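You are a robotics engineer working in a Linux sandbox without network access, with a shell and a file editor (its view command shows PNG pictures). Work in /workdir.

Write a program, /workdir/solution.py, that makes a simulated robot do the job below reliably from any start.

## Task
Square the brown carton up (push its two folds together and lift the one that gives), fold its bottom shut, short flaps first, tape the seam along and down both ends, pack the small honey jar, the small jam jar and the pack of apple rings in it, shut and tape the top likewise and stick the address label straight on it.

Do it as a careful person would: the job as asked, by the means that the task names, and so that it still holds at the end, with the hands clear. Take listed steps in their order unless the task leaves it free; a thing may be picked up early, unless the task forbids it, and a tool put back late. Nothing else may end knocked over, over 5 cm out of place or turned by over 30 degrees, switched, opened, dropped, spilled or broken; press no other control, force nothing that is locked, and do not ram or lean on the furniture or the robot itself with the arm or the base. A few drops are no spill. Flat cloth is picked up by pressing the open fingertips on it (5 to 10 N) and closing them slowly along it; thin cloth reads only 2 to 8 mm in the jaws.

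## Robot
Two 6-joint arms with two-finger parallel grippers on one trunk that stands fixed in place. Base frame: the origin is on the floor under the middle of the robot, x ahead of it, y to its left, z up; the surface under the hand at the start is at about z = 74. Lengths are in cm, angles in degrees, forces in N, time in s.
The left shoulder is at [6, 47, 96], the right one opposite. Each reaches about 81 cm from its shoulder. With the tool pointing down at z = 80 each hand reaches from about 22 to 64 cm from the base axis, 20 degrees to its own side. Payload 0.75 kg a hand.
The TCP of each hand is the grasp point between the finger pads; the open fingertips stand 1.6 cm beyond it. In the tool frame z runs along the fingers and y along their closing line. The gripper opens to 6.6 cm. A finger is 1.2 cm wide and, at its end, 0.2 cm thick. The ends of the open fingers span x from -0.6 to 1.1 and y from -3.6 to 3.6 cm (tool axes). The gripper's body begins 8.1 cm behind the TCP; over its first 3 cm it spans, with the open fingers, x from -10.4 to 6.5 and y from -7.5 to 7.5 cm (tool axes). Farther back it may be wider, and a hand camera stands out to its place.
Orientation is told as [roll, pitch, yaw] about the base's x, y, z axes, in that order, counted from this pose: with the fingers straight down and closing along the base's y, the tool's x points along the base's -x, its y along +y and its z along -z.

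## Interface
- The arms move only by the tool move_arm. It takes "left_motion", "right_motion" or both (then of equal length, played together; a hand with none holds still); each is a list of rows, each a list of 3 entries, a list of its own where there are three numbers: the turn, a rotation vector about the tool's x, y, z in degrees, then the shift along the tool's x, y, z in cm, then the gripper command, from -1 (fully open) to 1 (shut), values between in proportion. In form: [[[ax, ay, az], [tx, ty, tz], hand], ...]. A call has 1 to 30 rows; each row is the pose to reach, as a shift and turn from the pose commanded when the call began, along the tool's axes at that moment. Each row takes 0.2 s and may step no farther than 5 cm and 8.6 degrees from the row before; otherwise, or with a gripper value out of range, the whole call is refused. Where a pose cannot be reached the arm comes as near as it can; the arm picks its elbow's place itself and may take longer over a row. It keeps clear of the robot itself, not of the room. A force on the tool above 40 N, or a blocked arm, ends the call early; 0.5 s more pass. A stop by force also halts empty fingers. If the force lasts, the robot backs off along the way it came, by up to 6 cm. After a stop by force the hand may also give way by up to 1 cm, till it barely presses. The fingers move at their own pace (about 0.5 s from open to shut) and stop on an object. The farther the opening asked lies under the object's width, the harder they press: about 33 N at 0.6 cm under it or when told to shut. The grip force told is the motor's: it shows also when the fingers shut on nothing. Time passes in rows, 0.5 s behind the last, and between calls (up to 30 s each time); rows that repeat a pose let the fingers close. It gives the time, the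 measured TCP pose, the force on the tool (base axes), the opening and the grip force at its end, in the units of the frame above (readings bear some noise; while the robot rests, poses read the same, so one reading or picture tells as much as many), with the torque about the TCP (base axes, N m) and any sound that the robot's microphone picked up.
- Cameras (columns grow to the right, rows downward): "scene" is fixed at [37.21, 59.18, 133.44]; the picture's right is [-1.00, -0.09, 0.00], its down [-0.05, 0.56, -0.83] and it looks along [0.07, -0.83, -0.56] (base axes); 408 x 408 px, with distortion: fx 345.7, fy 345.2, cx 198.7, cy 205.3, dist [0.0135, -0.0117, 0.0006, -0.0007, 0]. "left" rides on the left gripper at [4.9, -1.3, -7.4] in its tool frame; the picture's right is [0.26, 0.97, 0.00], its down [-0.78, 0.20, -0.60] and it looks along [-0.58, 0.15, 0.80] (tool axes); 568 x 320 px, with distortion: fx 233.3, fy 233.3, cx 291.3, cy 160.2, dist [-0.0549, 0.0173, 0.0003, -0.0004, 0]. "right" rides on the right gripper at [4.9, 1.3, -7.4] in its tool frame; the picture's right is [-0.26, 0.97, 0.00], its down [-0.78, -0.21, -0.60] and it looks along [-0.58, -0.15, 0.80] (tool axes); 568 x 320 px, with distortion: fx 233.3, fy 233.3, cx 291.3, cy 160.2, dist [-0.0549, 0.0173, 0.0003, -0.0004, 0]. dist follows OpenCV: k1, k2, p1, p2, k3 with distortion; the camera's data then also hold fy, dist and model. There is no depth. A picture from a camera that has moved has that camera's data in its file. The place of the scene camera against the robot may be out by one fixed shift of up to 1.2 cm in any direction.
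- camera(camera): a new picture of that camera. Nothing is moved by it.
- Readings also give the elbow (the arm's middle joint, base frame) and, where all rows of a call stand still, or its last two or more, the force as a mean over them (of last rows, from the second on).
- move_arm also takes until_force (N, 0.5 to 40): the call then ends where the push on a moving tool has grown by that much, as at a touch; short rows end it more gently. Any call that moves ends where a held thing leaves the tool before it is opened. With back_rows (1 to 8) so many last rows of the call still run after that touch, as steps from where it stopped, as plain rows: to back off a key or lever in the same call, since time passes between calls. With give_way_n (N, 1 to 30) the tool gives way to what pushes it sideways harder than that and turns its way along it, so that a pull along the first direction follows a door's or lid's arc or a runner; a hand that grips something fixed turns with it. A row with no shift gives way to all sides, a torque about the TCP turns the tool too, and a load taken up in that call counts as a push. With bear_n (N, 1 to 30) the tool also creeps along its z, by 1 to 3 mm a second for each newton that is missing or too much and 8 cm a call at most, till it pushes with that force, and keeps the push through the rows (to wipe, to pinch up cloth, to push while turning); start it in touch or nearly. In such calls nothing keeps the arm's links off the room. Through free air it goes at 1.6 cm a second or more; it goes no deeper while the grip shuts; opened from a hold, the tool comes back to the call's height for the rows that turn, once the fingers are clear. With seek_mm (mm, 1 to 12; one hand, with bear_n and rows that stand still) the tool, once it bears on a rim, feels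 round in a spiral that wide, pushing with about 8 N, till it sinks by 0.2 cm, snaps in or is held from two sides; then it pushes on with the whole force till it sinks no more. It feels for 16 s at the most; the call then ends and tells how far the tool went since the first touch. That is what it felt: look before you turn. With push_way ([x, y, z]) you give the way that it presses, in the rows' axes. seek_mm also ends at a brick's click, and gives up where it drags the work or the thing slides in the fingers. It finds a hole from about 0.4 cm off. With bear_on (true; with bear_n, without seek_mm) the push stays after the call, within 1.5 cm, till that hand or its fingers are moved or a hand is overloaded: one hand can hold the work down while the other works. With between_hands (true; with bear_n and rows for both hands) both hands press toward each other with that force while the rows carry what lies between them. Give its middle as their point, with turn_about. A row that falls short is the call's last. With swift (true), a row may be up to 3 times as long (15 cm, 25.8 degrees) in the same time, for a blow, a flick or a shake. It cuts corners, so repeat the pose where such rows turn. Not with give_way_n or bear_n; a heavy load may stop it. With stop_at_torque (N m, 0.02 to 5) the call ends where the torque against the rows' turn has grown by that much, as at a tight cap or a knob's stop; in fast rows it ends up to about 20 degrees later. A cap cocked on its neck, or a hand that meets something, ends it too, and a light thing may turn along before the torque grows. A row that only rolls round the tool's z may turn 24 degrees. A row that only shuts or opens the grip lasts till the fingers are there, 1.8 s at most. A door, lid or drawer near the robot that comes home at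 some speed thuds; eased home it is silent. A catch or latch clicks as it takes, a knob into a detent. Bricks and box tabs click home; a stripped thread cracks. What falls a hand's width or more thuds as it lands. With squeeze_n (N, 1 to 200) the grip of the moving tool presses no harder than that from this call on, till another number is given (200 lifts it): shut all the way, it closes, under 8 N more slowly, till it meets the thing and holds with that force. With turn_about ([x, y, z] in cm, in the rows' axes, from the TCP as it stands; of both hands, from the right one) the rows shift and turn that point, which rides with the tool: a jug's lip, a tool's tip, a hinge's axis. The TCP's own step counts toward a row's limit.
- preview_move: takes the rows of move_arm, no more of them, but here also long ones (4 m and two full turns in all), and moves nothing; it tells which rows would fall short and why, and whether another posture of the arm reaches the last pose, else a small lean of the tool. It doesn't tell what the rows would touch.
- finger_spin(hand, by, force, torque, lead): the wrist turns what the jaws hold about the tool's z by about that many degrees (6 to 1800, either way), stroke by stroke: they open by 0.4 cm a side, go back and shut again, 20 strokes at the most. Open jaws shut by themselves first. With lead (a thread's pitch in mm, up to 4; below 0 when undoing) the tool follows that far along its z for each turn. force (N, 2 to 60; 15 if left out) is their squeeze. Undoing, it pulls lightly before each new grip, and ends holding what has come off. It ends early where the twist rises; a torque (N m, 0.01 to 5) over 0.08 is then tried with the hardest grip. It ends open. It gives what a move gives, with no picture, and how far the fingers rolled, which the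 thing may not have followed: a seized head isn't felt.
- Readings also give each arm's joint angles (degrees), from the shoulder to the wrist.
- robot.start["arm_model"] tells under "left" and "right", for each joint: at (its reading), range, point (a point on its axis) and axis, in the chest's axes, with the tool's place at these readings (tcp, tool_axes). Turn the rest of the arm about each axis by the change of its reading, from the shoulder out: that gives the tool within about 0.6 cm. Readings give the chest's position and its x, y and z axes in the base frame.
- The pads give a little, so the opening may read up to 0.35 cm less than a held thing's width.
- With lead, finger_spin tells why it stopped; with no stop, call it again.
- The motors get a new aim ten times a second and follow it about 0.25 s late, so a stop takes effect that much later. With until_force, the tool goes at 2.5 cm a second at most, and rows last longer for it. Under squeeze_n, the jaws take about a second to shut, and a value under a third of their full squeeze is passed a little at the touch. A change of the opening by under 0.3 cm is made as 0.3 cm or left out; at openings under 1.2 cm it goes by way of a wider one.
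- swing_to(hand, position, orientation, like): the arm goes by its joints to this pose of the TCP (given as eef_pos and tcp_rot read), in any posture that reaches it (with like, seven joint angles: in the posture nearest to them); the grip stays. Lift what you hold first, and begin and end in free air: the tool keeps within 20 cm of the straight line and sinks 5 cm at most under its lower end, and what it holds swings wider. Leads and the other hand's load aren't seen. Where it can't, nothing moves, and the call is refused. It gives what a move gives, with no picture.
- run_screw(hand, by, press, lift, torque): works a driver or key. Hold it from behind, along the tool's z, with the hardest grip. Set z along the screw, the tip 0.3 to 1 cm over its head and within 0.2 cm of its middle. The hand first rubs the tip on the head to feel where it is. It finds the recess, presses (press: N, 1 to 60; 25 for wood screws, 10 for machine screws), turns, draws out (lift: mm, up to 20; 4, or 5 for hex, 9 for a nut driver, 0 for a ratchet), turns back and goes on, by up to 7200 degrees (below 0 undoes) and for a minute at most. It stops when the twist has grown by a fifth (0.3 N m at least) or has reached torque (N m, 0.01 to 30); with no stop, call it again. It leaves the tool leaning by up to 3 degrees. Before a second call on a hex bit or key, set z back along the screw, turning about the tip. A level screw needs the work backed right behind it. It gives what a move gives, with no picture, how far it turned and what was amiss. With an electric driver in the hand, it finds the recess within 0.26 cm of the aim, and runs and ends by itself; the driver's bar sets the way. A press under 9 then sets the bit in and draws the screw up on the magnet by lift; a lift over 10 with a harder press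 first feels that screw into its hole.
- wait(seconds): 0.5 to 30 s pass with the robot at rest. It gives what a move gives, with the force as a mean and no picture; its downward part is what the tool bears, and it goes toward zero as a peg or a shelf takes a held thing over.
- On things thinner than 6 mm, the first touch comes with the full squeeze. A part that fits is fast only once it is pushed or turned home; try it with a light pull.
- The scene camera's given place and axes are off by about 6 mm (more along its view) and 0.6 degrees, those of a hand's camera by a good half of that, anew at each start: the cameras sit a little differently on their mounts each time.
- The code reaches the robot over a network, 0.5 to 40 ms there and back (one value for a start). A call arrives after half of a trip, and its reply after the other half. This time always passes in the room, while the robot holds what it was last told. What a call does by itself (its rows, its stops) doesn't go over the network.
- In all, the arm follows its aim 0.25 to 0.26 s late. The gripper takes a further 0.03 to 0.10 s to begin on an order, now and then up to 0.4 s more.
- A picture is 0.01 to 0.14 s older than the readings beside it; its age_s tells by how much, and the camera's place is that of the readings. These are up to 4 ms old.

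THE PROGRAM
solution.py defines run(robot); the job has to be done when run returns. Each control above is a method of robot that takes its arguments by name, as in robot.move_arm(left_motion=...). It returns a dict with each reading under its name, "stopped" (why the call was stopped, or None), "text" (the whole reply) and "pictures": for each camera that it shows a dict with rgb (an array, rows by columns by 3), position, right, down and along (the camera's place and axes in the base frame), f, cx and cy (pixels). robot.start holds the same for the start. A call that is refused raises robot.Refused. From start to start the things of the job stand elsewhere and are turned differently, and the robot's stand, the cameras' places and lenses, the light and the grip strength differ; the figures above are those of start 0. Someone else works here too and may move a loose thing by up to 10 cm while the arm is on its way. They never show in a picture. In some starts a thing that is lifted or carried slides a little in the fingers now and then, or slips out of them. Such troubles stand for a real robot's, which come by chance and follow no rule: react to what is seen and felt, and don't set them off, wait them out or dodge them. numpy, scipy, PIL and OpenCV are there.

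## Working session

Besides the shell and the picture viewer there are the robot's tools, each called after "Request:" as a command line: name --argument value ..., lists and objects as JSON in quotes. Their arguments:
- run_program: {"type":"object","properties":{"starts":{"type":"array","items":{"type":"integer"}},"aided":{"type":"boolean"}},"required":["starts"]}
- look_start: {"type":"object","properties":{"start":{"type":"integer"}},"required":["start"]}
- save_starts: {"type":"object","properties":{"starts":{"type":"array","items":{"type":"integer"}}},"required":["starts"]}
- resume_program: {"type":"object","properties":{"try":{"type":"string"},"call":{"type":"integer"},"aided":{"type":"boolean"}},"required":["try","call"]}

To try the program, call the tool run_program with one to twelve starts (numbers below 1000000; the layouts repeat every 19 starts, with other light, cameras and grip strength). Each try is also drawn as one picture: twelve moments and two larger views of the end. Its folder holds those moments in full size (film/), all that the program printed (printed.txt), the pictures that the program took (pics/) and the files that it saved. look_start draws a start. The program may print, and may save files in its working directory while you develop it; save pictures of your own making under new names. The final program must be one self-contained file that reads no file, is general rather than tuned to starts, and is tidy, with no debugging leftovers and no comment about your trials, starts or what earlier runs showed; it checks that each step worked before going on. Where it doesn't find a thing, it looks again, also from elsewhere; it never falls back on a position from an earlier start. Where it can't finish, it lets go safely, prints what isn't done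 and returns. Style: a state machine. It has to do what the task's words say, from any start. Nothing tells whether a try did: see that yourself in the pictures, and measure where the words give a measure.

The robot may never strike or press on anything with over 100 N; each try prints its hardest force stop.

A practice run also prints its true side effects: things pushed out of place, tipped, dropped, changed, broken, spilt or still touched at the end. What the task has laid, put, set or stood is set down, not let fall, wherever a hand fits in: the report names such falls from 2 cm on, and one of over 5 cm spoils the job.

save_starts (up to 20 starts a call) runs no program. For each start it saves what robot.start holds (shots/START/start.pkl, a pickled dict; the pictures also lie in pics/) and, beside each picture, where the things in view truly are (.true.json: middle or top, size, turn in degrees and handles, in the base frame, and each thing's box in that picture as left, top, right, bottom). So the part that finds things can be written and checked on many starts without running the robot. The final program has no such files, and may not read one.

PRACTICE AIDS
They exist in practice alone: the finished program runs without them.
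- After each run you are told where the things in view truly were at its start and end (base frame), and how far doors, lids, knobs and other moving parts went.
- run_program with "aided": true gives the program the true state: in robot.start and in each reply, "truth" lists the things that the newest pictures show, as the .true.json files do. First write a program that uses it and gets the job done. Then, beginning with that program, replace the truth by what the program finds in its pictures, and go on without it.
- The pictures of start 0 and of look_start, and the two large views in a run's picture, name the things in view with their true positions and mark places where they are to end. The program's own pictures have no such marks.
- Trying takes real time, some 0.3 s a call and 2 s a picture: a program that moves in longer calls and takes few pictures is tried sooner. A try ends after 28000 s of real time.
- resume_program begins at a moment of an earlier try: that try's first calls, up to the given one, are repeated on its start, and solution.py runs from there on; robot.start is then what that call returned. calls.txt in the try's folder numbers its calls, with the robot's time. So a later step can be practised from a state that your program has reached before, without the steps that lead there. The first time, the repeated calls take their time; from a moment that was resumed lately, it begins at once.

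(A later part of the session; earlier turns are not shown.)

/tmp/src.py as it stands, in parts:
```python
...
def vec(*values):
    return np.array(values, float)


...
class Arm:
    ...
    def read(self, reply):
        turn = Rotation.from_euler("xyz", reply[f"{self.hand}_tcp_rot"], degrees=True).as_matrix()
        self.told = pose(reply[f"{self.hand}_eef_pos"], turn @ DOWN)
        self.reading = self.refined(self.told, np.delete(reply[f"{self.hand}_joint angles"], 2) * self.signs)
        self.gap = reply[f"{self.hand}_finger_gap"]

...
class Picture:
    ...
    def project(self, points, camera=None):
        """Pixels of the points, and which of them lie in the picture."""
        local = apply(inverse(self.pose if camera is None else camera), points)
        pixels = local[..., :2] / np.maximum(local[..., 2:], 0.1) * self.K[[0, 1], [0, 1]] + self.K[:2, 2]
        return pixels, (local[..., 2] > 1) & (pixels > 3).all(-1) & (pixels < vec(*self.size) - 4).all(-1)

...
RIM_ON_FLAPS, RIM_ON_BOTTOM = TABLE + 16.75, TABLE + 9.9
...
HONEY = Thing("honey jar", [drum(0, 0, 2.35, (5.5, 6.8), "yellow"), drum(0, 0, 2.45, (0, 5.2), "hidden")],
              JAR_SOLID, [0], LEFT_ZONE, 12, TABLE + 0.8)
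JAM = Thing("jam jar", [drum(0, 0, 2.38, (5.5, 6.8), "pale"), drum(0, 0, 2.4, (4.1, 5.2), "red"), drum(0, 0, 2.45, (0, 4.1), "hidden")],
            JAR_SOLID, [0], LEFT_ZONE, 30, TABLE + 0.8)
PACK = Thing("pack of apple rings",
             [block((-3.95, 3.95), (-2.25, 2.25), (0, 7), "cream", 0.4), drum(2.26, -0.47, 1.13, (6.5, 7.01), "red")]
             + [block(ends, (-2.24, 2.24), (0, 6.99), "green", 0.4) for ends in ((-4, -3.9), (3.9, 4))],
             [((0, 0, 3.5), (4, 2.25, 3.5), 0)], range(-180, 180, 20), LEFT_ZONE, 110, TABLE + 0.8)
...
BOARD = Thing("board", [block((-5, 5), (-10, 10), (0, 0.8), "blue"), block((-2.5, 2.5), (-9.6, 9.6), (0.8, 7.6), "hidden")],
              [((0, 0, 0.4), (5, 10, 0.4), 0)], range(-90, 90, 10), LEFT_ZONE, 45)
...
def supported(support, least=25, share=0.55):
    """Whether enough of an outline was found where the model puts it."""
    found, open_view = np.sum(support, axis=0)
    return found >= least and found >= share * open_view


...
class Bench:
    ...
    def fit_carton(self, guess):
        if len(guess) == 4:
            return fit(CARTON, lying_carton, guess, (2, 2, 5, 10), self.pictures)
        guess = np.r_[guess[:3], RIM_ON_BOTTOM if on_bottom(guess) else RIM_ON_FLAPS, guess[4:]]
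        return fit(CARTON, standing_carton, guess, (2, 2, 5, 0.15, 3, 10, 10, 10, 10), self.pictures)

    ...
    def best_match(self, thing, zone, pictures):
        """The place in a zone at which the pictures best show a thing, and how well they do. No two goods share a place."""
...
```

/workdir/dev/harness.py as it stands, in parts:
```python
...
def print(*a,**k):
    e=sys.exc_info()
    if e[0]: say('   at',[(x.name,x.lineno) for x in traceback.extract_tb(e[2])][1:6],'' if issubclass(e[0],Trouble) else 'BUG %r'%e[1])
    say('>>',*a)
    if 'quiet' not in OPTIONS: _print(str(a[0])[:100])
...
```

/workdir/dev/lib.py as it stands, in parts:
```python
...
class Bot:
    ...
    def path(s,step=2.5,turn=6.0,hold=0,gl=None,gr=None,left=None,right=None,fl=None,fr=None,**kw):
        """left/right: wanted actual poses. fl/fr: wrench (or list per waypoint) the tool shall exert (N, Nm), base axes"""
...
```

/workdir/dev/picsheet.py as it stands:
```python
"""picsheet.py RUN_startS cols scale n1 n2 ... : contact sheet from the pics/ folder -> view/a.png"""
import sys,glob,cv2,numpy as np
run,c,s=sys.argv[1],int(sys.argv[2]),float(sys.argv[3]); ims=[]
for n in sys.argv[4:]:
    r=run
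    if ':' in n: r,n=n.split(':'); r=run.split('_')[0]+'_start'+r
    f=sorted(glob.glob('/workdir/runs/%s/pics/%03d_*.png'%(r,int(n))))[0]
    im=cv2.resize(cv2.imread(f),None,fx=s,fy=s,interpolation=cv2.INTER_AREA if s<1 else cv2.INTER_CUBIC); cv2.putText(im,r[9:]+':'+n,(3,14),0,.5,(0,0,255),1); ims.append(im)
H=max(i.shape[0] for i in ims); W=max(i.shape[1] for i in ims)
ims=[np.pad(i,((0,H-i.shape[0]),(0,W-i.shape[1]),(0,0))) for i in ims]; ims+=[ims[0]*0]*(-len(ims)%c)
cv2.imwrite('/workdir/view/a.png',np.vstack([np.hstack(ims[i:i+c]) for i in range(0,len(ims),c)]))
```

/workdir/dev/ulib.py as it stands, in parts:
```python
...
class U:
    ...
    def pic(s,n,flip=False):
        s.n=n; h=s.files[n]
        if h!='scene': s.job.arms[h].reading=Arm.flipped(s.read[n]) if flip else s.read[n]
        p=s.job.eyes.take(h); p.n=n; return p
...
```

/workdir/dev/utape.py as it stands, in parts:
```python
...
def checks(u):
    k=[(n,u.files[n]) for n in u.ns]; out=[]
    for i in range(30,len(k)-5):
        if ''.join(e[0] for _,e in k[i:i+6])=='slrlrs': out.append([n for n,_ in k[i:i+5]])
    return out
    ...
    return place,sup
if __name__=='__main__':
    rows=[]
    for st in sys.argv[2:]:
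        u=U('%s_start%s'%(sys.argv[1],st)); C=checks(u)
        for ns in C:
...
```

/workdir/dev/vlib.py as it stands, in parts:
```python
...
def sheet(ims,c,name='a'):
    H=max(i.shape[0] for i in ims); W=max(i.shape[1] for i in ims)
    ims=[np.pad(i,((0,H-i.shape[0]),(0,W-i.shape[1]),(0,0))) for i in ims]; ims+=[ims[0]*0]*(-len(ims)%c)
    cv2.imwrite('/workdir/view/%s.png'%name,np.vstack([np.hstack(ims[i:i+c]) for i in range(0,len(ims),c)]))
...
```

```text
truly, at the end (base frame, cm): brown carton middle [44.9, -13.0, 79.0], turned -49.0 degrees; address label middle [42.0, -15.6, 84.0], turned -138.0 degrees; brown carton right top flap middle [43.9, -22.8, 83.4], turned to 90.0 degrees (shut 90.0, open 0.0); brown carton back top flap middle [36.8, -20.2, 83.8], turned to 90.2 degrees (shut 90.0, open 0.0); brown carton right wall middle [46.3, -25.5, 79.0], turned to 89.7 degrees (shut 90.0, open 0.0); red tape gun middle [45.8, -53.5, 76.9], turned -4.0 degrees; farm goods board middle [39.1, 3.9, 74.4], turned -87.0 degrees; brown carton front top flap middle [42.2, -15.4, 83.8], turned to 90.3 degrees (shut 90.0, open 0.0); brown carton back wall middle [34.2, -22.6, 79.0], turned to 90.3 degrees (shut 90.0, open 0.0); label feeder middle [61.1, 0.5, 77.7], turned -116.0 degrees; brown carton left top flap middle [35.2, -12.9, 83.4], turned to 90.0 degrees (shut 90.0, open 0.0); brown carton left wall middle [32.8, -10.2, 79.0], turned to 89.7 degrees (shut 90.0, open 0.0)
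truly, parts that move: brown carton back bottom flap turns from 90 (shut) to 0 (open) degrees: 0 at the start, -1.5 to 90.3 on the way, 90.1 at the end; brown carton back wall turns from 90 (shut) to 0 (open) degrees: 178 at the start, 45 to 178 on the way, 90.3 at the end; brown carton right bottom flap turns from 90 (shut) to 0 (open) degrees: -0 at the start, -0.1 to 103.4 on the way, 89.7 at the end; brown carton right wall turns from 90 (shut) to 0 (open) degrees: 2 at the start, 2 to 135 on the way, 89.7 at the end; brown carton front bottom flap turns from 90 (shut) to 0 (open) degrees: 0 at the start, 0 to 90.4 on the way, 90.1 at the end; brown carton left bottom flap turns from 90 (shut) to 0 (open) degrees: 0 at the start, -0.1 to 99.8 on the way, 89.7 at the end; brown carton left wall turns from 90 (shut) to 0 (open) degrees: 2 at the start, 2 to 135 on the way, 89.7 at the end; brown carton back top flap turns from 90 (shut) to 0 (open) degrees: 0 at the start, -0.7 to 90.4 on the way, 90.2 at the end
The label lies 0 degrees off the seam's direction.

start 447: the program ran to its end; ended at 1185 s after 768 calls; force stops 0; side effects: none; picture: runs/090_start447/film.png
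truly, at the start (base frame, cm): small honey jar middle [37.1, 23.2, 78.2], turned -23.0 degrees; brown carton inside top [47.3, -4.1, 81.3], turned -94.0 degrees; small jam jar middle [34.2, 16.5, 78.2], turned -23.0 degrees; pack of apple rings middle [31.3, 9.7, 78.3], turned -23.0 degrees; address label middle [53.9, 15.6, 81.5], turned -79.0 degrees; farm goods board middle [34.2, 16.5, 74.4], turned -23.0 degrees; brown carton back bottom flap middle [42.3, -17.8, 75.1], turned to 0.0 degrees (shut 90.0, open 0.0); label feeder middle [57.3, 16.3, 77.7], turned -79.0 degrees; brown carton front bottom flap middle [43.1, -3.8, 74.2], turned to 0.0 degrees (shut 90.0, open 0.0); brown carton left bottom flap middle [43.7, -0.8, 74.8], turned to 0.0 degrees (shut 90.0, open 0.0); brown carton back wall middle [50.6, -18.3, 75.1], turned to 178.0 degrees (shut 90.0, open 0.0); brown carton left wall middle [51.7, -1.3, 74.8], turned to 2.0 degrees (shut 90.0, open 0.0); brown carton back top flap middle [59.0, -18.8, 75.1], turned to 0.0 degrees (shut 90.0, open 0.0); red tape gun middle [43.1, -37.4, 76.9], turned 10.0 degrees; brown carton left top flap middle [59.7, -1.8, 74.8], turned to 0.0 degrees (shut 90.0, open 0.0); brown carton front top flap middle [59.9, -4.9, 74.2], turned to 0.0 degrees (shut 90.0, open 0.0)
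truly, at the end (base frame, cm): brown carton middle [45.2, -12.8, 79.0], turned -49.0 degrees; address label middle [42.2, -15.5, 84.0], turned -137.0 degrees; brown carton right top flap middle [44.1, -22.6, 83.4], turned to 90.0 degrees (shut 90.0, open 0.0); red tape gun middle [43.1, -37.0, 76.9], turned 18.0 degrees; brown carton back top flap middle [37.1, -20.0, 83.8], turned to 90.2 degrees (shut 90.0, open 0.0); brown carton right wall middle [46.4, -25.3, 79.0], turned to 89.6 degrees (shut 90.0, open 0.0); brown carton back wall middle [34.4, -22.3, 79.0], turned to 90.4 degrees (shut 90.0, open 0.0); brown carton front top flap middle [42.5, -15.2, 83.8], turned to 90.3 degrees (shut 90.0, open 0.0); brown carton left top flap middle [35.4, -12.6, 83.4], turned to 90.0 degrees (shut 90.0, open 0.0); brown carton left wall middle [33.1, -9.9, 79.0], turned to 89.6 degrees (shut 90.0, open 0.0)
truly, parts that move: brown carton back bottom flap turns from 90 (shut) to 0 (open) degrees: 0 at the start, -1.5 to 90.3 on the way, 90 at the end; brown carton front bottom flap turns from 90 (shut) to 0 (open) degrees: 0 at the start, 0 to 90.4 on the way, 90.2 at the end; brown carton left bottom flap turns from 90 (shut) to 0 (open) degrees: 0 at the start, -0.2 to 104.5 on the way, 89.8 at the end; brown carton back wall turns from 90 (shut) to 0 (open) degrees: 178 at the start, 45 to 178 on the way, 90.4 at the end; brown carton left wall turns from 90 (shut) to 0 (open) degrees: 2 at the start, 2 to 135 on the way, 89.6 at the end; brown carton back top flap turns from 90 (shut) to 0 (open) degrees: 0 at the start, -0.7 to 90.4 on the way, 90.2 at the end; brown carton left top flap turns from 90 (shut) to 0 (open) degrees: 0 at the start, -2.4 to 102.6 on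 the way, 90 at the end; brown carton front top flap turns from 90 (shut) to 0 (open) degrees: 0 at the start, -1 to 90.4 on the way, 90.3 at the end
The label lies 2 degrees off the seam's direction.

start 448: the program ran to its end; ended at 1300 s after 831 calls; force stops 1, the hardest at 40 N; side effects: none; picture: runs/090_start448/film.png
truly, at the start (base frame, cm): small honey jar middle [44.8, 21.6, 78.2], turned -119.0 degrees; brown carton inside top [46.0, -0.1, 81.3], turned -99.0 degrees; small jam jar middle [38.4, 25.1, 78.2], turned -119.0 degrees; pack of apple rings middle [31.9, 28.6, 78.3], turned -119.0 degrees; address label middle [57.1, 20.6, 81.5], turned -75.0 degrees; farm goods board middle [38.4, 25.1, 74.4], turned -119.0 degrees; brown carton back bottom flap middle [39.8, -13.3, 75.1], turned to 0.0 degrees (shut 90.0, open 0.0); brown carton front bottom flap middle [41.9, 0.6, 74.2], turned to 0.0 degrees (shut 90.0, open 0.0); brown carton right bottom flap middle [39.7, -16.3, 74.4], turned to -0.0 degrees (shut 90.0, open 0.0); brown carton left bottom flap middle [42.7, 3.5, 74.8], turned to 0.0 degrees (shut 90.0, open 0.0); brown carton back wall middle [48.1, -14.5, 75.1], turned to 178.0 degrees (shut 90.0, open 0.0); brown carton right wall middle [47.7, -17.5, 74.4], turned to 2.0 degrees (shut 90.0, open 0.0); brown carton left wall middle [50.6, 2.3, 74.8], turned to 2.0 degrees (shut 90.0, open 0.0); label feeder middle [60.5, 21.5, 77.7], turned -75.0 degrees; brown carton back top flap middle [56.4, -15.8, 75.1], turned to 0.0 degrees (shut 90.0, open 0.0); brown carton right top flap middle [55.6, -18.7, 74.4], turned to -0.0 degrees (shut 90.0, open 0.0)
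truly, at the end (base frame, cm): brown carton middle [42.2, -11.6, 79.0], turned -45.0 degrees; address label middle [39.5, -14.2, 84.0], turned -134.0 degrees; farm goods board middle [38.4, 25.1, 74.4], turned -119.0 degrees; label feeder middle [60.5, 21.5, 77.7], turned -75.0 degrees; brown carton right top flap middle [41.8, -21.4, 83.4], turned to 90.0 degrees (shut 90.0, open 0.0); brown carton left top flap middle [32.4, -12.0, 83.4], turned to 90.0 degrees (shut 90.0, open 0.0); brown carton front top flap middle [39.7, -14.1, 83.8], turned to 90.3 degrees (shut 90.0, open 0.0); red tape gun middle [46.2, -35.1, 76.9], turned 20.0 degrees; brown carton left wall middle [29.9, -9.5, 79.0], turned to 89.6 degrees (shut 90.0, open 0.0); brown carton back top flap middle [34.6, -19.3, 83.8], turned to 90.2 degrees (shut 90.0, open 0.0); brown carton right wall middle [44.3, -23.9, 79.0], turned to 89.6 degrees (shut 90.0, open 0.0)
truly, parts that move: brown carton back bottom flap turns from 90 (shut) to 0 (open) degrees: 0 at the start, -1.5 to 90.4 on the way, 90 at the end; brown carton front bottom flap turns from 90 (shut) to 0 (open) degrees: 0 at the start, -0.4 to 90.4 on the way, 90 at the end; brown carton right bottom flap turns from 90 (shut) to 0 (open) degrees: -0 at the start, -0.2 to 102.4 on the way, 89.7 at the end; brown carton left bottom flap turns from 90 (shut) to 0 (open) degrees: 0 at the start, -0.2 to 102 on the way, 89.7 at the end; brown carton back wall turns from 90 (shut) to 0 (open) degrees: 178 at the start, 45 to 178 on the way, 90.4 at the end; brown carton right wall turns from 90 (shut) to 0 (open) degrees: 2 at the start, 2 to 135 on the way, 89.6 at the end; brown carton left wall turns from 90 (shut) to 0 (open) degrees: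 2 at the start, 2 to 135 on the way, 89.6 at the end; brown carton back top flap turns from 90 (shut) to 0 (open) degrees: 0 at the start, -0.3 to 90.4 on the way, 90.2 at the end
turn_over: stopped in row 3 (right hand): the force on the tool passed its limit at 40 N (the readings are from after the stop); the commanded pose is now the measured one
put_in: the jam jar had to be looked for anew
The label lies 2 degrees off the seam's direction.

start 449: the program ran to its end; ended at 1256 s after 821 calls; force stops 1, the hardest at 40 N; side effects: none; picture: runs/090_start449/film.png
truly, at the start (base frame, cm): brown carton middle [44.7, -15.8, 74.2], turned -116.0 degrees; small honey jar middle [31.9, 17.5, 78.2], turned 61.0 degrees; brown carton inside top [40.9, -13.9, 81.3], turned -116.0 degrees; small jam jar middle [38.3, 14.0, 78.2], turned 61.0 degrees; pack of apple rings middle [44.8, 10.4, 78.3], turned 61.0 degrees; address label middle [56.6, 9.3, 81.5], turned -87.0 degrees; brown carton left bottom flap middle [38.8, -9.6, 74.8], turned to 0.0 degrees (shut 90.0, open 0.0); brown carton front bottom flap middle [37.2, -12.1, 74.2], turned to 0.0 degrees (shut 90.0, open 0.0); brown carton back bottom flap middle [31.1, -24.7, 75.1], turned to 0.0 degrees (shut 90.0, open 0.0); brown carton left wall middle [46.0, -13.1, 74.8], turned to 2.0 degrees (shut 90.0, open 0.0); brown carton back wall middle [38.6, -28.4, 75.1], turned to 178.0 degrees (shut 90.0, open 0.0); brown carton left top flap middle [53.2, -16.5, 74.8], turned to 0.0 degrees (shut 90.0, open 0.0); brown carton front top flap middle [52.3, -19.4, 74.2], turned to 0.0 degrees (shut 90.0, open 0.0); farm goods board middle [38.3, 14.0, 74.4], turned 61.0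 degrees; brown carton back top flap middle [46.2, -32.0, 75.1], turned to 0.0 degrees (shut 90.0, open 0.0); label feeder middle [60.1, 9.5, 77.7], turned -87.0 degrees
truly, at the end (base frame, cm): brown carton middle [45.2, -12.8, 79.0], turned -50.0 degrees; address label middle [42.2, -15.4, 84.0], turned -140.0 degrees; brown carton right top flap middle [43.9, -22.6, 83.4], turned to 90.0 degrees (shut 90.0, open 0.0); brown carton back top flap middle [37.0, -19.8, 83.8], turned to 90.2 degrees (shut 90.0, open 0.0); brown carton right wall middle [46.2, -25.3, 79.0], turned to 89.6 degrees (shut 90.0, open 0.0); red tape gun middle [45.2, -49.1, 76.9], turned 1.0 degrees; brown carton back wall middle [34.2, -22.1, 79.0], turned to 90.4 degrees (shut 90.0, open 0.0); brown carton front top flap middle [42.5, -15.1, 83.8], turned to 90.3 degrees (shut 90.0, open 0.0); farm goods board middle [38.3, 14.0, 74.4], turned 61.0 degrees; brown carton left top flap middle [35.5, -12.4, 83.4], turned to 90.0 degrees (shut 90.0, open 0.0); brown carton left wall middle [33.2, -9.6, 79.0], turned to 89.6 degrees (shut 90.0, open 0.0); label feeder middle [60.1, 9.5, 77.7], turned -87.0 degrees
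truly, parts that move: brown carton left bottom flap turns from 90 (shut) to 0 (open) degrees: 0 at the start, -0.1 to 105.8 on the way, 89.9 at the end; brown carton front bottom flap turns from 90 (shut) to 0 (open) degrees: 0 at the start, 0 to 90.4 on the way, 90.2 at the end; brown carton back bottom flap turns from 90 (shut) to 0 (open) degrees: 0 at the start, -1.5 to 90.4 on the way, 90 at the end; brown carton left wall turns from 90 (shut) to 0 (open) degrees: 2 at the start, 2 to 135 on the way, 89.6 at the end; brown carton back wall turns from 90 (shut) to 0 (open) degrees: 178 at the start, 45 to 178 on the way, 90.4 at the end; brown carton left top flap turns from 90 (shut) to 0 (open) degrees: 0 at the start, -2.2 to 103.5 on the way, 90 at the end; brown carton front top flap turns from 90 (shut) to 0 (open) degrees: 0 at the start, -0.7 to 90.4 on the way, 90.3 at the end; brown carton back top flap turns from 90 (shut) to 0 (open) degrees: 0 at the start, -0.3 to 90.4 on the way, 90.2 at the end
The label lies 0 degrees off the seam's direction.

start 450: the program ran to its end; ended at 1233 s after 811 calls; force stops 1, the hardest at 40 N; side effects: none; picture: runs/090_start450/film.png
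truly, at the start (base frame, cm): brown carton middle [44.7, -8.0, 74.2], turned -107.0 degrees; small honey jar middle [31.6, 25.7, 78.2], turned 45.0 degrees; brown carton inside top [40.7, -6.8, 81.3], turned -107.0 degrees; small jam jar middle [36.8, 20.5, 78.2], turned 45.0 degrees; pack of apple rings middle [42.0, 15.3, 78.3], turned 45.0 degrees; address label middle [57.9, 17.6, 81.5], turned -91.0 degrees; farm goods board middle [36.8, 20.5, 74.4], turned 45.0 degrees; brown carton left bottom flap middle [37.9, -2.8, 74.8], turned to 0.0 degrees (shut 90.0, open 0.0); brown carton front bottom flap middle [36.7, -5.5, 74.2], turned to 0.0 degrees (shut 90.0, open 0.0); brown carton left wall middle [45.6, -5.1, 74.8], turned to 2.0 degrees (shut 90.0, open 0.0); brown carton back bottom flap middle [32.6, -18.9, 75.1], turned to 0.0 degrees (shut 90.0, open 0.0); brown carton back wall middle [40.6, -21.4, 75.1], turned to 178.0 degrees (shut 90.0, open 0.0); brown carton right bottom flap middle [32.1, -21.9, 74.4], turned to -0.0 degrees (shut 90.0, open 0.0); brown carton left top flap middle [53.2, -7.4, 74.8], turned to 0.0 degrees (shut 90.0, open 0.0); brown carton right wall middle [39.7, -24.3, 74.4], turned to 2.0 degrees (shut 90.0, open 0.0); brown carton front top flap middle [52.7, -10.4, 74.2], turned to 0.0 degrees (shut 90.0, open 0.0)
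truly, at the end (base frame, cm): brown carton middle [45.4, -12.9, 79.0], turned -49.0 degrees; address label middle [42.6, -15.8, 84.0], turned -139.0 degrees; farm goods board middle [36.8, 20.5, 74.4], turned 45.0 degrees; label feeder middle [61.4, 17.5, 77.7], turned -91.0 degrees; brown carton left top flap middle [35.7, -12.6, 83.4], turned to 90.0 degrees (shut 90.0, open 0.0); brown carton front top flap middle [42.8, -15.3, 83.8], turned to 90.3 degrees (shut 90.0, open 0.0); brown carton left wall middle [33.4, -10.0, 79.0], turned to 89.6 degrees (shut 90.0, open 0.0); brown carton back top flap middle [37.3, -20.0, 83.8], turned to 90.2 degrees (shut 90.0, open 0.0); brown carton right top flap middle [44.4, -22.7, 83.4], turned to 90.0 degrees (shut 90.0, open 0.0); red tape gun middle [45.7, -41.8, 76.9], turned 18.0 degrees; brown carton right wall middle [46.7, -25.3, 79.0], turned to 89.6 degrees (shut 90.0, open 0.0)
truly, parts that move: brown carton left bottom flap turns from 90 (shut) to 0 (open) degrees: 0 at the start, -0.1 to 102.7 on the way, 89.7 at the end; brown carton front bottom flap turns from 90 (shut) to 0 (open) degrees: 0 at the start, 0 to 90.4 on the way, 90.1 at the end; brown carton left wall turns from 90 (shut) to 0 (open) degrees: 2 at the start, 2 to 135 on the way, 89.6 at the end; brown carton back bottom flap turns from 90 (shut) to 0 (open) degrees: 0 at the start, -2.4 to 90.3 on the way, 90 at the end; brown carton back wall turns from 90 (shut) to 0 (open) degrees: 178 at the start, 45 to 178 on the way, 90.4 at the end; brown carton right bottom flap turns from 90 (shut) to 0 (open) degrees: -0 at the start, -0.1 to 106.1 on the way, 89.7 at the end; brown carton left top flap turns from 90 (shut) to 0 (open) degrees: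 0 at the start, -0.7 to 103.9 on the way, 90 at the end; brown carton right wall turns from 90 (shut) to 0 (open) degrees: 2 at the start, 2 to 135 on the way, 89.6 at the end
turn_over: stopped in row 3 (right hand): the force on the tool passed its limit at 40 N (the readings are from after the stop); the commanded pose is now the measured one
The label lies 0 degrees off the seam's direction.

start 451: the program ran to its end; ended at 1282 s after 837 calls; force stops 1, the hardest at 46 N; side effects: none; picture: runs/090_start451/film.png
truly, at the start (base frame, cm): small honey jar middle [43.7, 7.9, 78.2], turned -118.0 degrees; brown carton inside top [47.7, -9.1, 81.3], turned -116.0 degrees; small jam jar middle [37.3, 11.4, 78.2], turned -118.0 degrees; pack of apple rings middle [30.8, 14.9, 78.3], turned -118.0 degrees; address label middle [54.2, 8.3, 81.5], turned -81.0 degrees; brown carton back bottom flap middle [37.8, -19.8, 75.1], turned to 0.0 degrees (shut 90.0, open 0.0); brown carton right bottom flap middle [36.9, -22.7, 74.4], turned to -0.0 degrees (shut 90.0, open 0.0); brown carton front bottom flap middle [44.0, -7.3, 74.2], turned to 0.0 degrees (shut 90.0, open 0.0); brown carton left bottom flap middle [45.7, -4.7, 74.8], turned to 0.0 degrees (shut 90.0, open 0.0); brown carton back wall middle [45.4, -23.5, 75.1], turned to 178.0 degrees (shut 90.0, open 0.0); farm goods board middle [37.3, 11.4, 74.4], turned -118.0 degrees; brown carton right wall middle [44.0, -26.2, 74.4], turned to 2.0 degrees (shut 90.0, open 0.0); brown carton left wall middle [52.8, -8.2, 74.8], turned to 2.0 degrees (shut 90.0, open 0.0); brown carton back top flap middle [52.9, -27.2, 75.1], turned to 0.0 degrees (shut 90.0, open 0.0);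 brown carton right top flap middle [51.2, -29.7, 74.4], turned to -0.0 degrees (shut 90.0, open 0.0); brown carton front top flap middle [59.1, -14.6, 74.2], turned to 0.0 degrees (shut 90.0, open 0.0)
truly, at the end (base frame, cm): brown carton middle [44.4, -13.2, 79.0], turned -50.0 degrees; address label middle [41.6, -15.8, 84.0], turned -138.0 degrees; farm goods board middle [33.8, 13.2, 74.4], turned -129.0 degrees; label feeder middle [57.7, 8.9, 77.7], turned -81.0 degrees; brown carton left top flap middle [34.7, -12.9, 83.4], turned to 89.9 degrees (shut 90.0, open 0.0); brown carton front top flap middle [41.7, -15.6, 83.8], turned to 90.3 degrees (shut 90.0, open 0.0); brown carton left wall middle [32.4, -10.2, 79.0], turned to 89.7 degrees (shut 90.0, open 0.0); brown carton right top flap middle [43.3, -23.0, 83.4], turned to 89.9 degrees (shut 90.0, open 0.0); brown carton back top flap middle [36.2, -20.3, 83.8], turned to 90.2 degrees (shut 90.0, open 0.0); red tape gun middle [44.9, -46.2, 76.9], turned 19.0 degrees; brown carton right wall middle [45.6, -25.7, 79.0], turned to 89.7 degrees (shut 90.0, open 0.0)
truly, parts that move: brown carton back bottom flap turns from 90 (shut) to 0 (open) degrees: 0 at the start, -1.4 to 90.4 on the way, 90 at the end; brown carton right bottom flap turns from 90 (shut) to 0 (open) degrees: -0 at the start, -0.1 to 101.7 on the way, 89.7 at the end; brown carton front bottom flap turns from 90 (shut) to 0 (open) degrees: 0 at the start, 0 to 90.4 on the way, 90 at the end; brown carton left bottom flap turns from 90 (shut) to 0 (open) degrees: 0 at the start, -0.1 to 101.3 on the way, 89.7 at the end; brown carton back wall turns from 90 (shut) to 0 (open) degrees: 178 at the start, 45 to 178 on the way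, 90.3 at the end; brown carton right wall turns from 90 (shut) to 0 (open) degrees: 2 at the start, 2 to 135 on the way, 89.7 at the end; brown carton left wall turns from 90 (shut) to 0 (open) degrees: 2 at the start, 2 to 135 on the way, 89.7 at the end; brown carton back top flap turns from 90 (shut) to 0 (open) degrees: 0 at the start, -0.1 to 90.4 on the way, 90.2 at the end
put_in: the jam jar had to be looked for anew
The label lies 2 degrees off the seam's direction.
```

```bash
cd /workdir; timeout 550 python3 dev/utape.py 090 437 438 443 444 445 446 447 448 449 450 451; cp view/a.png view/t.png; python3 - <<'E'
import glob,os,subprocess
# the first right-hand picture after the last packing move: the picture before the top's first short flap is folded
for s in (437,438,443,444,445,446,447,448,449,450,451):
    k=sorted((int(os.path.basename(f).split('_')[0]),os.path.basename(f).split('_')[1][0]) for f in glob.glob('/workdir/runs/090_start%d/pics/*.png'%s))
    print(s,len(k),k[-1])
E
```

```text
437 388 [ 40.  -18.4 -50.8  90.7] [295 333] (46 49 67 63 63 62 61 62 58 57 54 52 31 29)
437 867 [ 39.8 -17.7 -49.3  83.8] [255 262] (18 25 62 60 60 59 58 60 60 59 58 58 40 36)
438 402 [ 40.3 -18.2 -51.4  90.7] [364 403] (45 50 60 59 62 62 59 59 57 55 52 47 26 23)
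438 735 [ 39.7 -20.3 -45.   83.8] [321 337] (23 33 62 59 56 60 56 56 59 58 57 59 38 33)
443 397 [ 39.9 -17.  -48.8  90.8] [279 317] (47 57 62 61 63 64 59 61 58 56 55 53 26 23)
443 736 [ 39.8 -17.6 -49.5  83.8] [220 232] (17 22 63 63 63 60 63 58 61 58 59 53 34 28)
444 364 [ 39.9 -18.3 -51.8  90.7] [351 382] (62 74 66 61 58 60 61 60 64 55 57 60 58 56)
444 717 [ 37.6 -20.4 -45.5  83.7] [317 293] (34 43 68 62 64 62 62 60 58 61 62 59 35 34)
445 379 [ 40.3 -17.7 -46.7  90.8] [321 355] (52 58 64 61 61 61 61 59 58 58 54 51 38 36)
445 713 [ 39.  -17.6 -49.1  83.8] [268 267] (41 44 62 57 57 58 59 57 57 59 59 55 38 35)
446 385 [ 40.2 -17.6 -50.8  90.5] [219 296] (44 42 63 62 61 58 61 62 60 56 54 54 35 29)
446 680 [ 39.9 -17.6 -48.3  83.7] [217 216] (24 27 63 60 61 61 58 60 56 57 58 57 30 30)
447 399 [ 40.1 -18.3 -52.2  90.8] [333 382] (64 65 57 55 54 54 54 53 52 48 41 36 19 16)
447 731 [ 39.6 -17.9 -49.6  83.8] [312 302] (38 41 61 56 56 54 55 56 56 55 54 47 30 25)
448 401 [ 39.3 -16.1 -45.6  90.7] [305 319] (53 55 61 59 55 56 56 56 55 53 57 55 41 41)
448 793 [ 37.1 -16.7 -45.2  83.8] [213 218] (29 38 62 60 60 59 58 56 54 55 56 58 29 26)
449 448 [ 40.4 -17.9 -51.   90.7] [352 377] (79 74 68 64 62 63 62 62 57 56 54 47 24 19)
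449 785 [ 39.6 -17.4 -50.4  83.7] [317 299] (41 33 67 63 61 61 63 62 60 58 61 59 34 32)
450 390 [ 40.7 -18.2 -51.9  90.7] [296 329] (47 52 60 61 60 59 59 58 55 52 52 50 26 22)
450 772 [ 40.  -17.6 -48.9  83.7] [240 252] (17 22 61 59 56 55 57 60 58 57 55 57 27 24)
451 437 [ 39.9 -18.3 -53.   90.7] [368 407] (45 51 61 56 55 55 59 56 55 49 48 40 26 21)
451 799 [ 38.9 -17.5 -49.   83.8] [322 330] (21 24 62 58 54 56 53 56 55 56 55 56 33 26)
437 237 (938, 'r')
438 198 (804, 'r')
443 190 (812, 'r')
444 188 (789, 'r')
445 188 (785, 'r')
446 178 (753, 'r')
447 196 (802, 'r')
448 208 (868, 'r')
449 220 (855, 'r')
450 208 (846, 'r')
451 216 (872, 'r')
```

View /workdir/view/t.png

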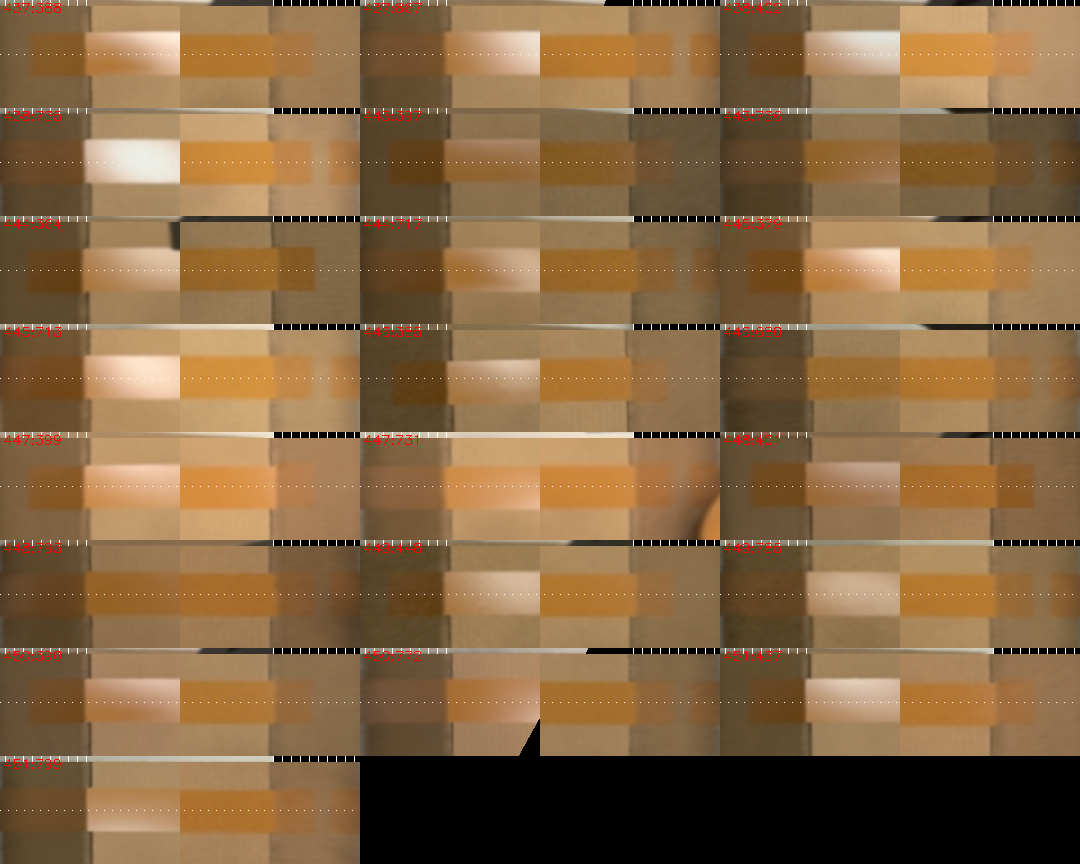

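```bash
cd /workdir && cat > dev/upack.py <<'E'
"""upack.py RUN starts.. : for each start the right-hand view of the open carton after packing, and the labelled top -> view/a.png"""
exec(open('/workdir/dev/utape.py').read().split("if __name__")[0])
def crop(p,point,h):
    (x,y),=p.project(point[None])[0]; im=np.pad(p.rgb[...,::-1],((200,200),(200,200),(0,0))); x,y=int(x)+200,int(y)+200
    return cv2.resize(np.clip(255*(im[y-h:y+h,x-h:x+h]/255)**.7,0,255).astype('uint8'),(260,260),interpolation=cv2.INTER_CUBIC)
ims=[]
for st in sys.argv[2:]:
    u=U('%s_start%s'%(sys.argv[1],st)); C=checks(u); job=u.job; last=None
    for n in [n for n in u.ns if C[0][0]<n<C[-1][0] and u.files[n]=='right' and u.files.get(n-2)=='left'][::-1]:
        job.pictures=[u.pic(m) for m in (n-4,n-2,n) if m in u.files]; job.carton=job.before=vec(39,-17,-50,RIM_ON_BOTTOM,90,0,0,0,0)
        place,_,sup=job.fit_carton(job.carton)
        if supported(sup,share=.8) and abs(place[5:]).max()<12: last=job.pictures; break
    a=[crop(p,vec(*place[:2],82),75 if i else 62) for i,p in ((0,last[0]),(1,last[-1]))]
    a.append(crop(u.pic(u.ns[-1]),vec(*place[:2],82),75))
    cv2.putText(a[0],'%s:%d'%(st,n),(3,14),0,.5,(0,0,255),1); ims.append(np.hstack(a))
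sheet(ims,2)
E
timeout 550 python3 dev/upack.py 090 437 438 443 444 445 446 447 448 449 450 451
```

```text
(no output)
```

View /workdir/view/a.png

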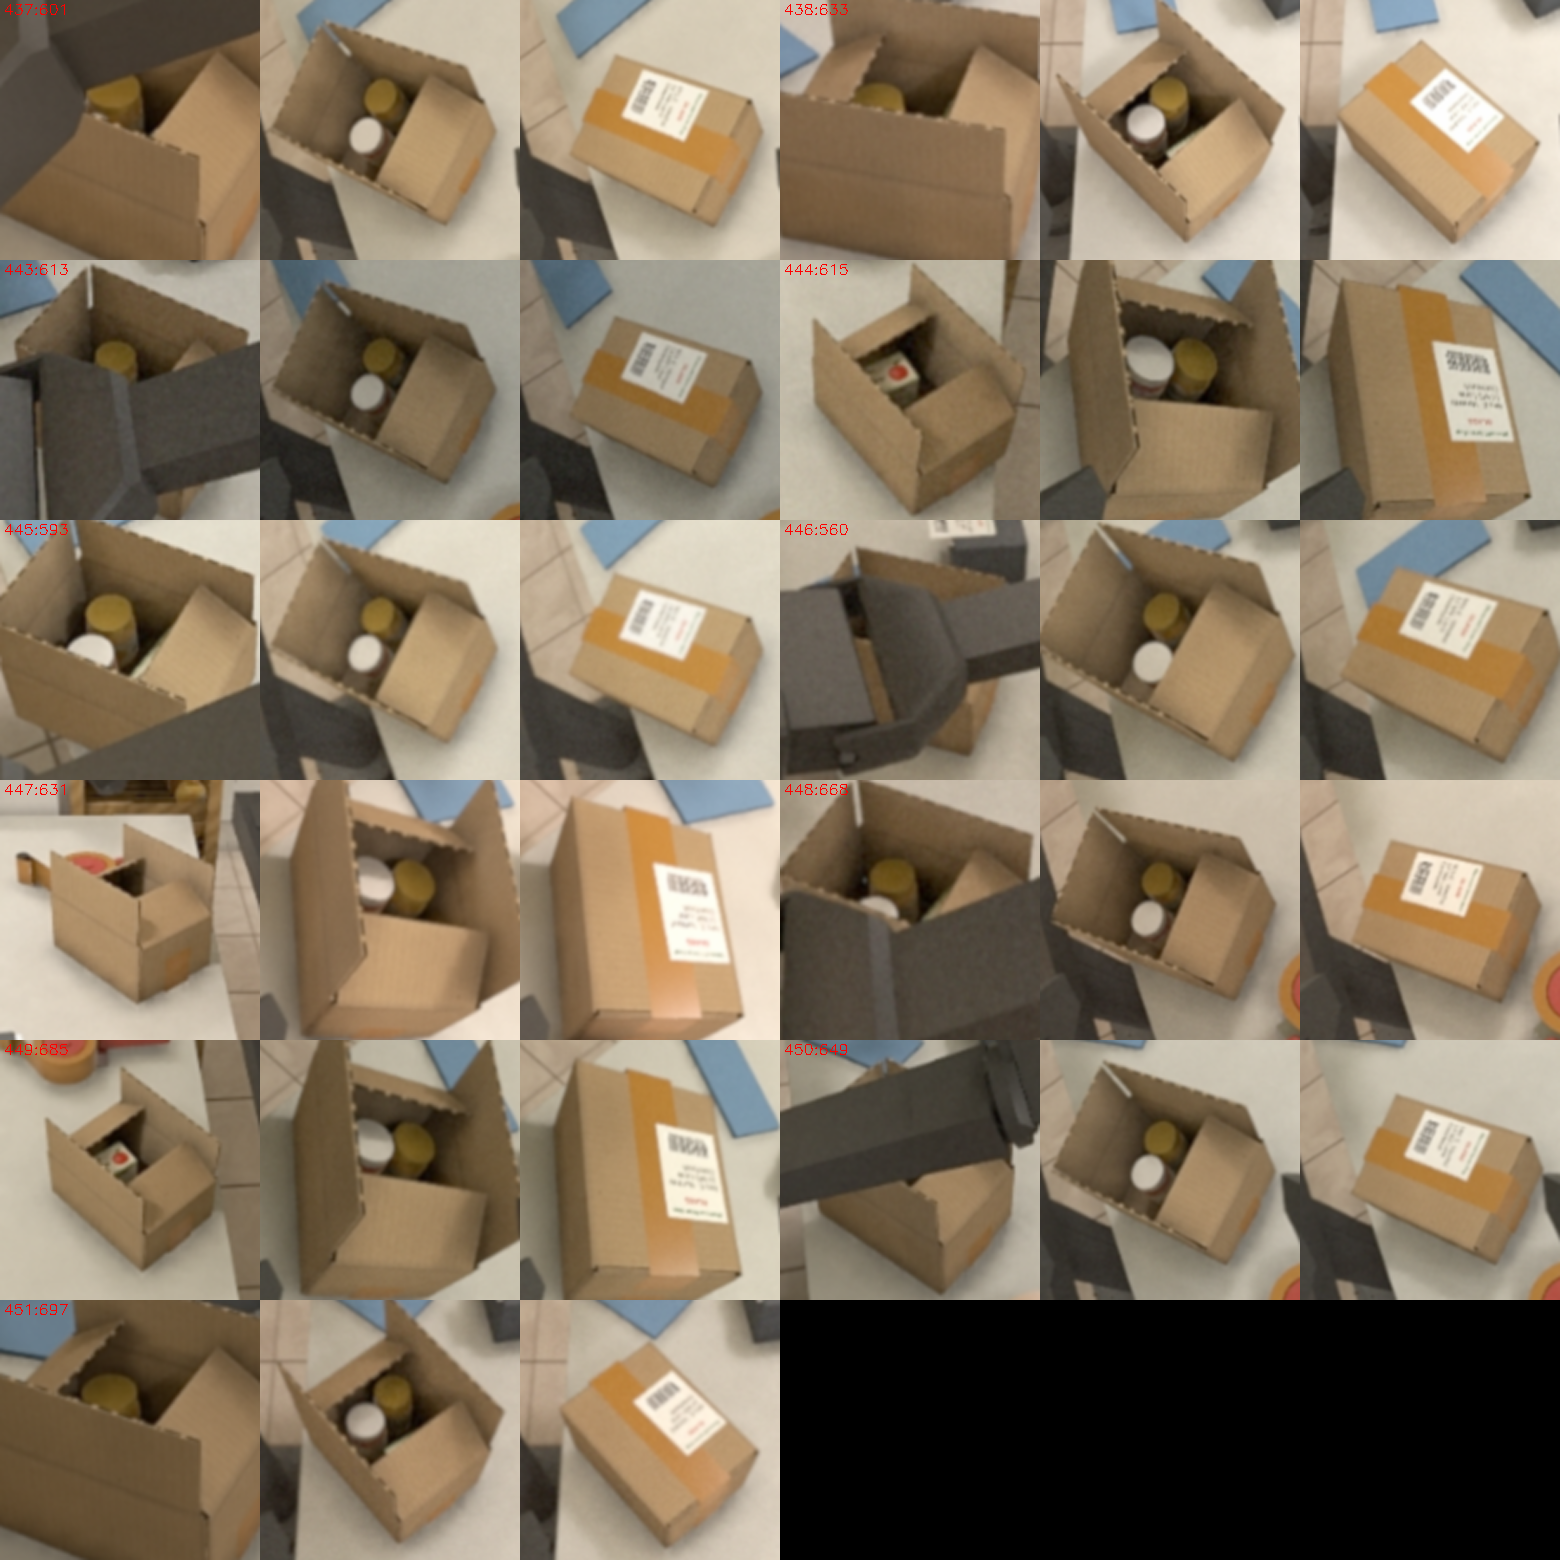

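```bash
cd /workdir && cat > /tmp/a.py <<'E'
exec(open('/workdir/dev/ulib.py').read())
u=U('090_start451'); j=u.job
P=[u.pic(n) for n in u.ns if 105<=n<=135 and u.files[n]=='left']
for th in (BOARD,PACK,HONEY,JAM): j.places[th.name]=j.best_match(th,th.zone,P)[0]; print(th.name,j.places[th.name])
print([ (n,u.files[n][0]) for n in u.ns if n>130 and n<620 and u.files[n]=='left'])
E
python3 /tmp/a.py; ls runs/090_start451/film
```

```text
board [41.62  9.34 61.63 73.9 ]
pack of apple rings [  30.45   15.42 -113.39   74.8 ]
honey jar [43.68  8.24 -0.63 74.6 ]
jam jar [37.23 11.74 -1.46 74.63]
[(133, 'l'), (139, 'l'), (146, 'l'), (153, 'l'), (158, 'l'), (163, 'l'), (169, 'l'), (176, 'l'), (184, 'l'), (188, 'l'), (192, 'l'), (198, 'l'), (205, 'l'), (209, 'l'), (213, 'l'), (218, 'l'), (223, 'l'), (259, 'l'), (268, 'l'), (286, 'l'), (293, 'l'), (306, 'l'), (313, 'l'), (326, 'l'), (333, 'l'), (350, 'l'), (357, 'l'), (370, 'l'), (439, 'l'), (444, 'l'), (452, 'l'), (475, 'l'), (482, 'l'), (493, 'l'), (500, 'l'), (513, 'l'), (529, 'l'), (539, 'l'), (546, 'l'), (559, 'l'), (586, 'l'), (602, 'l'), (612, 'l'), (619, 'l')]
00_0s.png
01_197s.png
02_412s.png
03_558s.png
04_714s.png
05_793s.png
06_886s.png
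07_953s.png
08_1028s.png
09_1044s.png
10_1189s.png
11_1282s.png
```

```bash
cd /workdir && python3 dev/picsheet.py 090_start451 4 0.75 133 139 153 163 176 198 223 259 286 439 475 482 493 500 513 529 539 546 559 586
```

```text
(no output)
```

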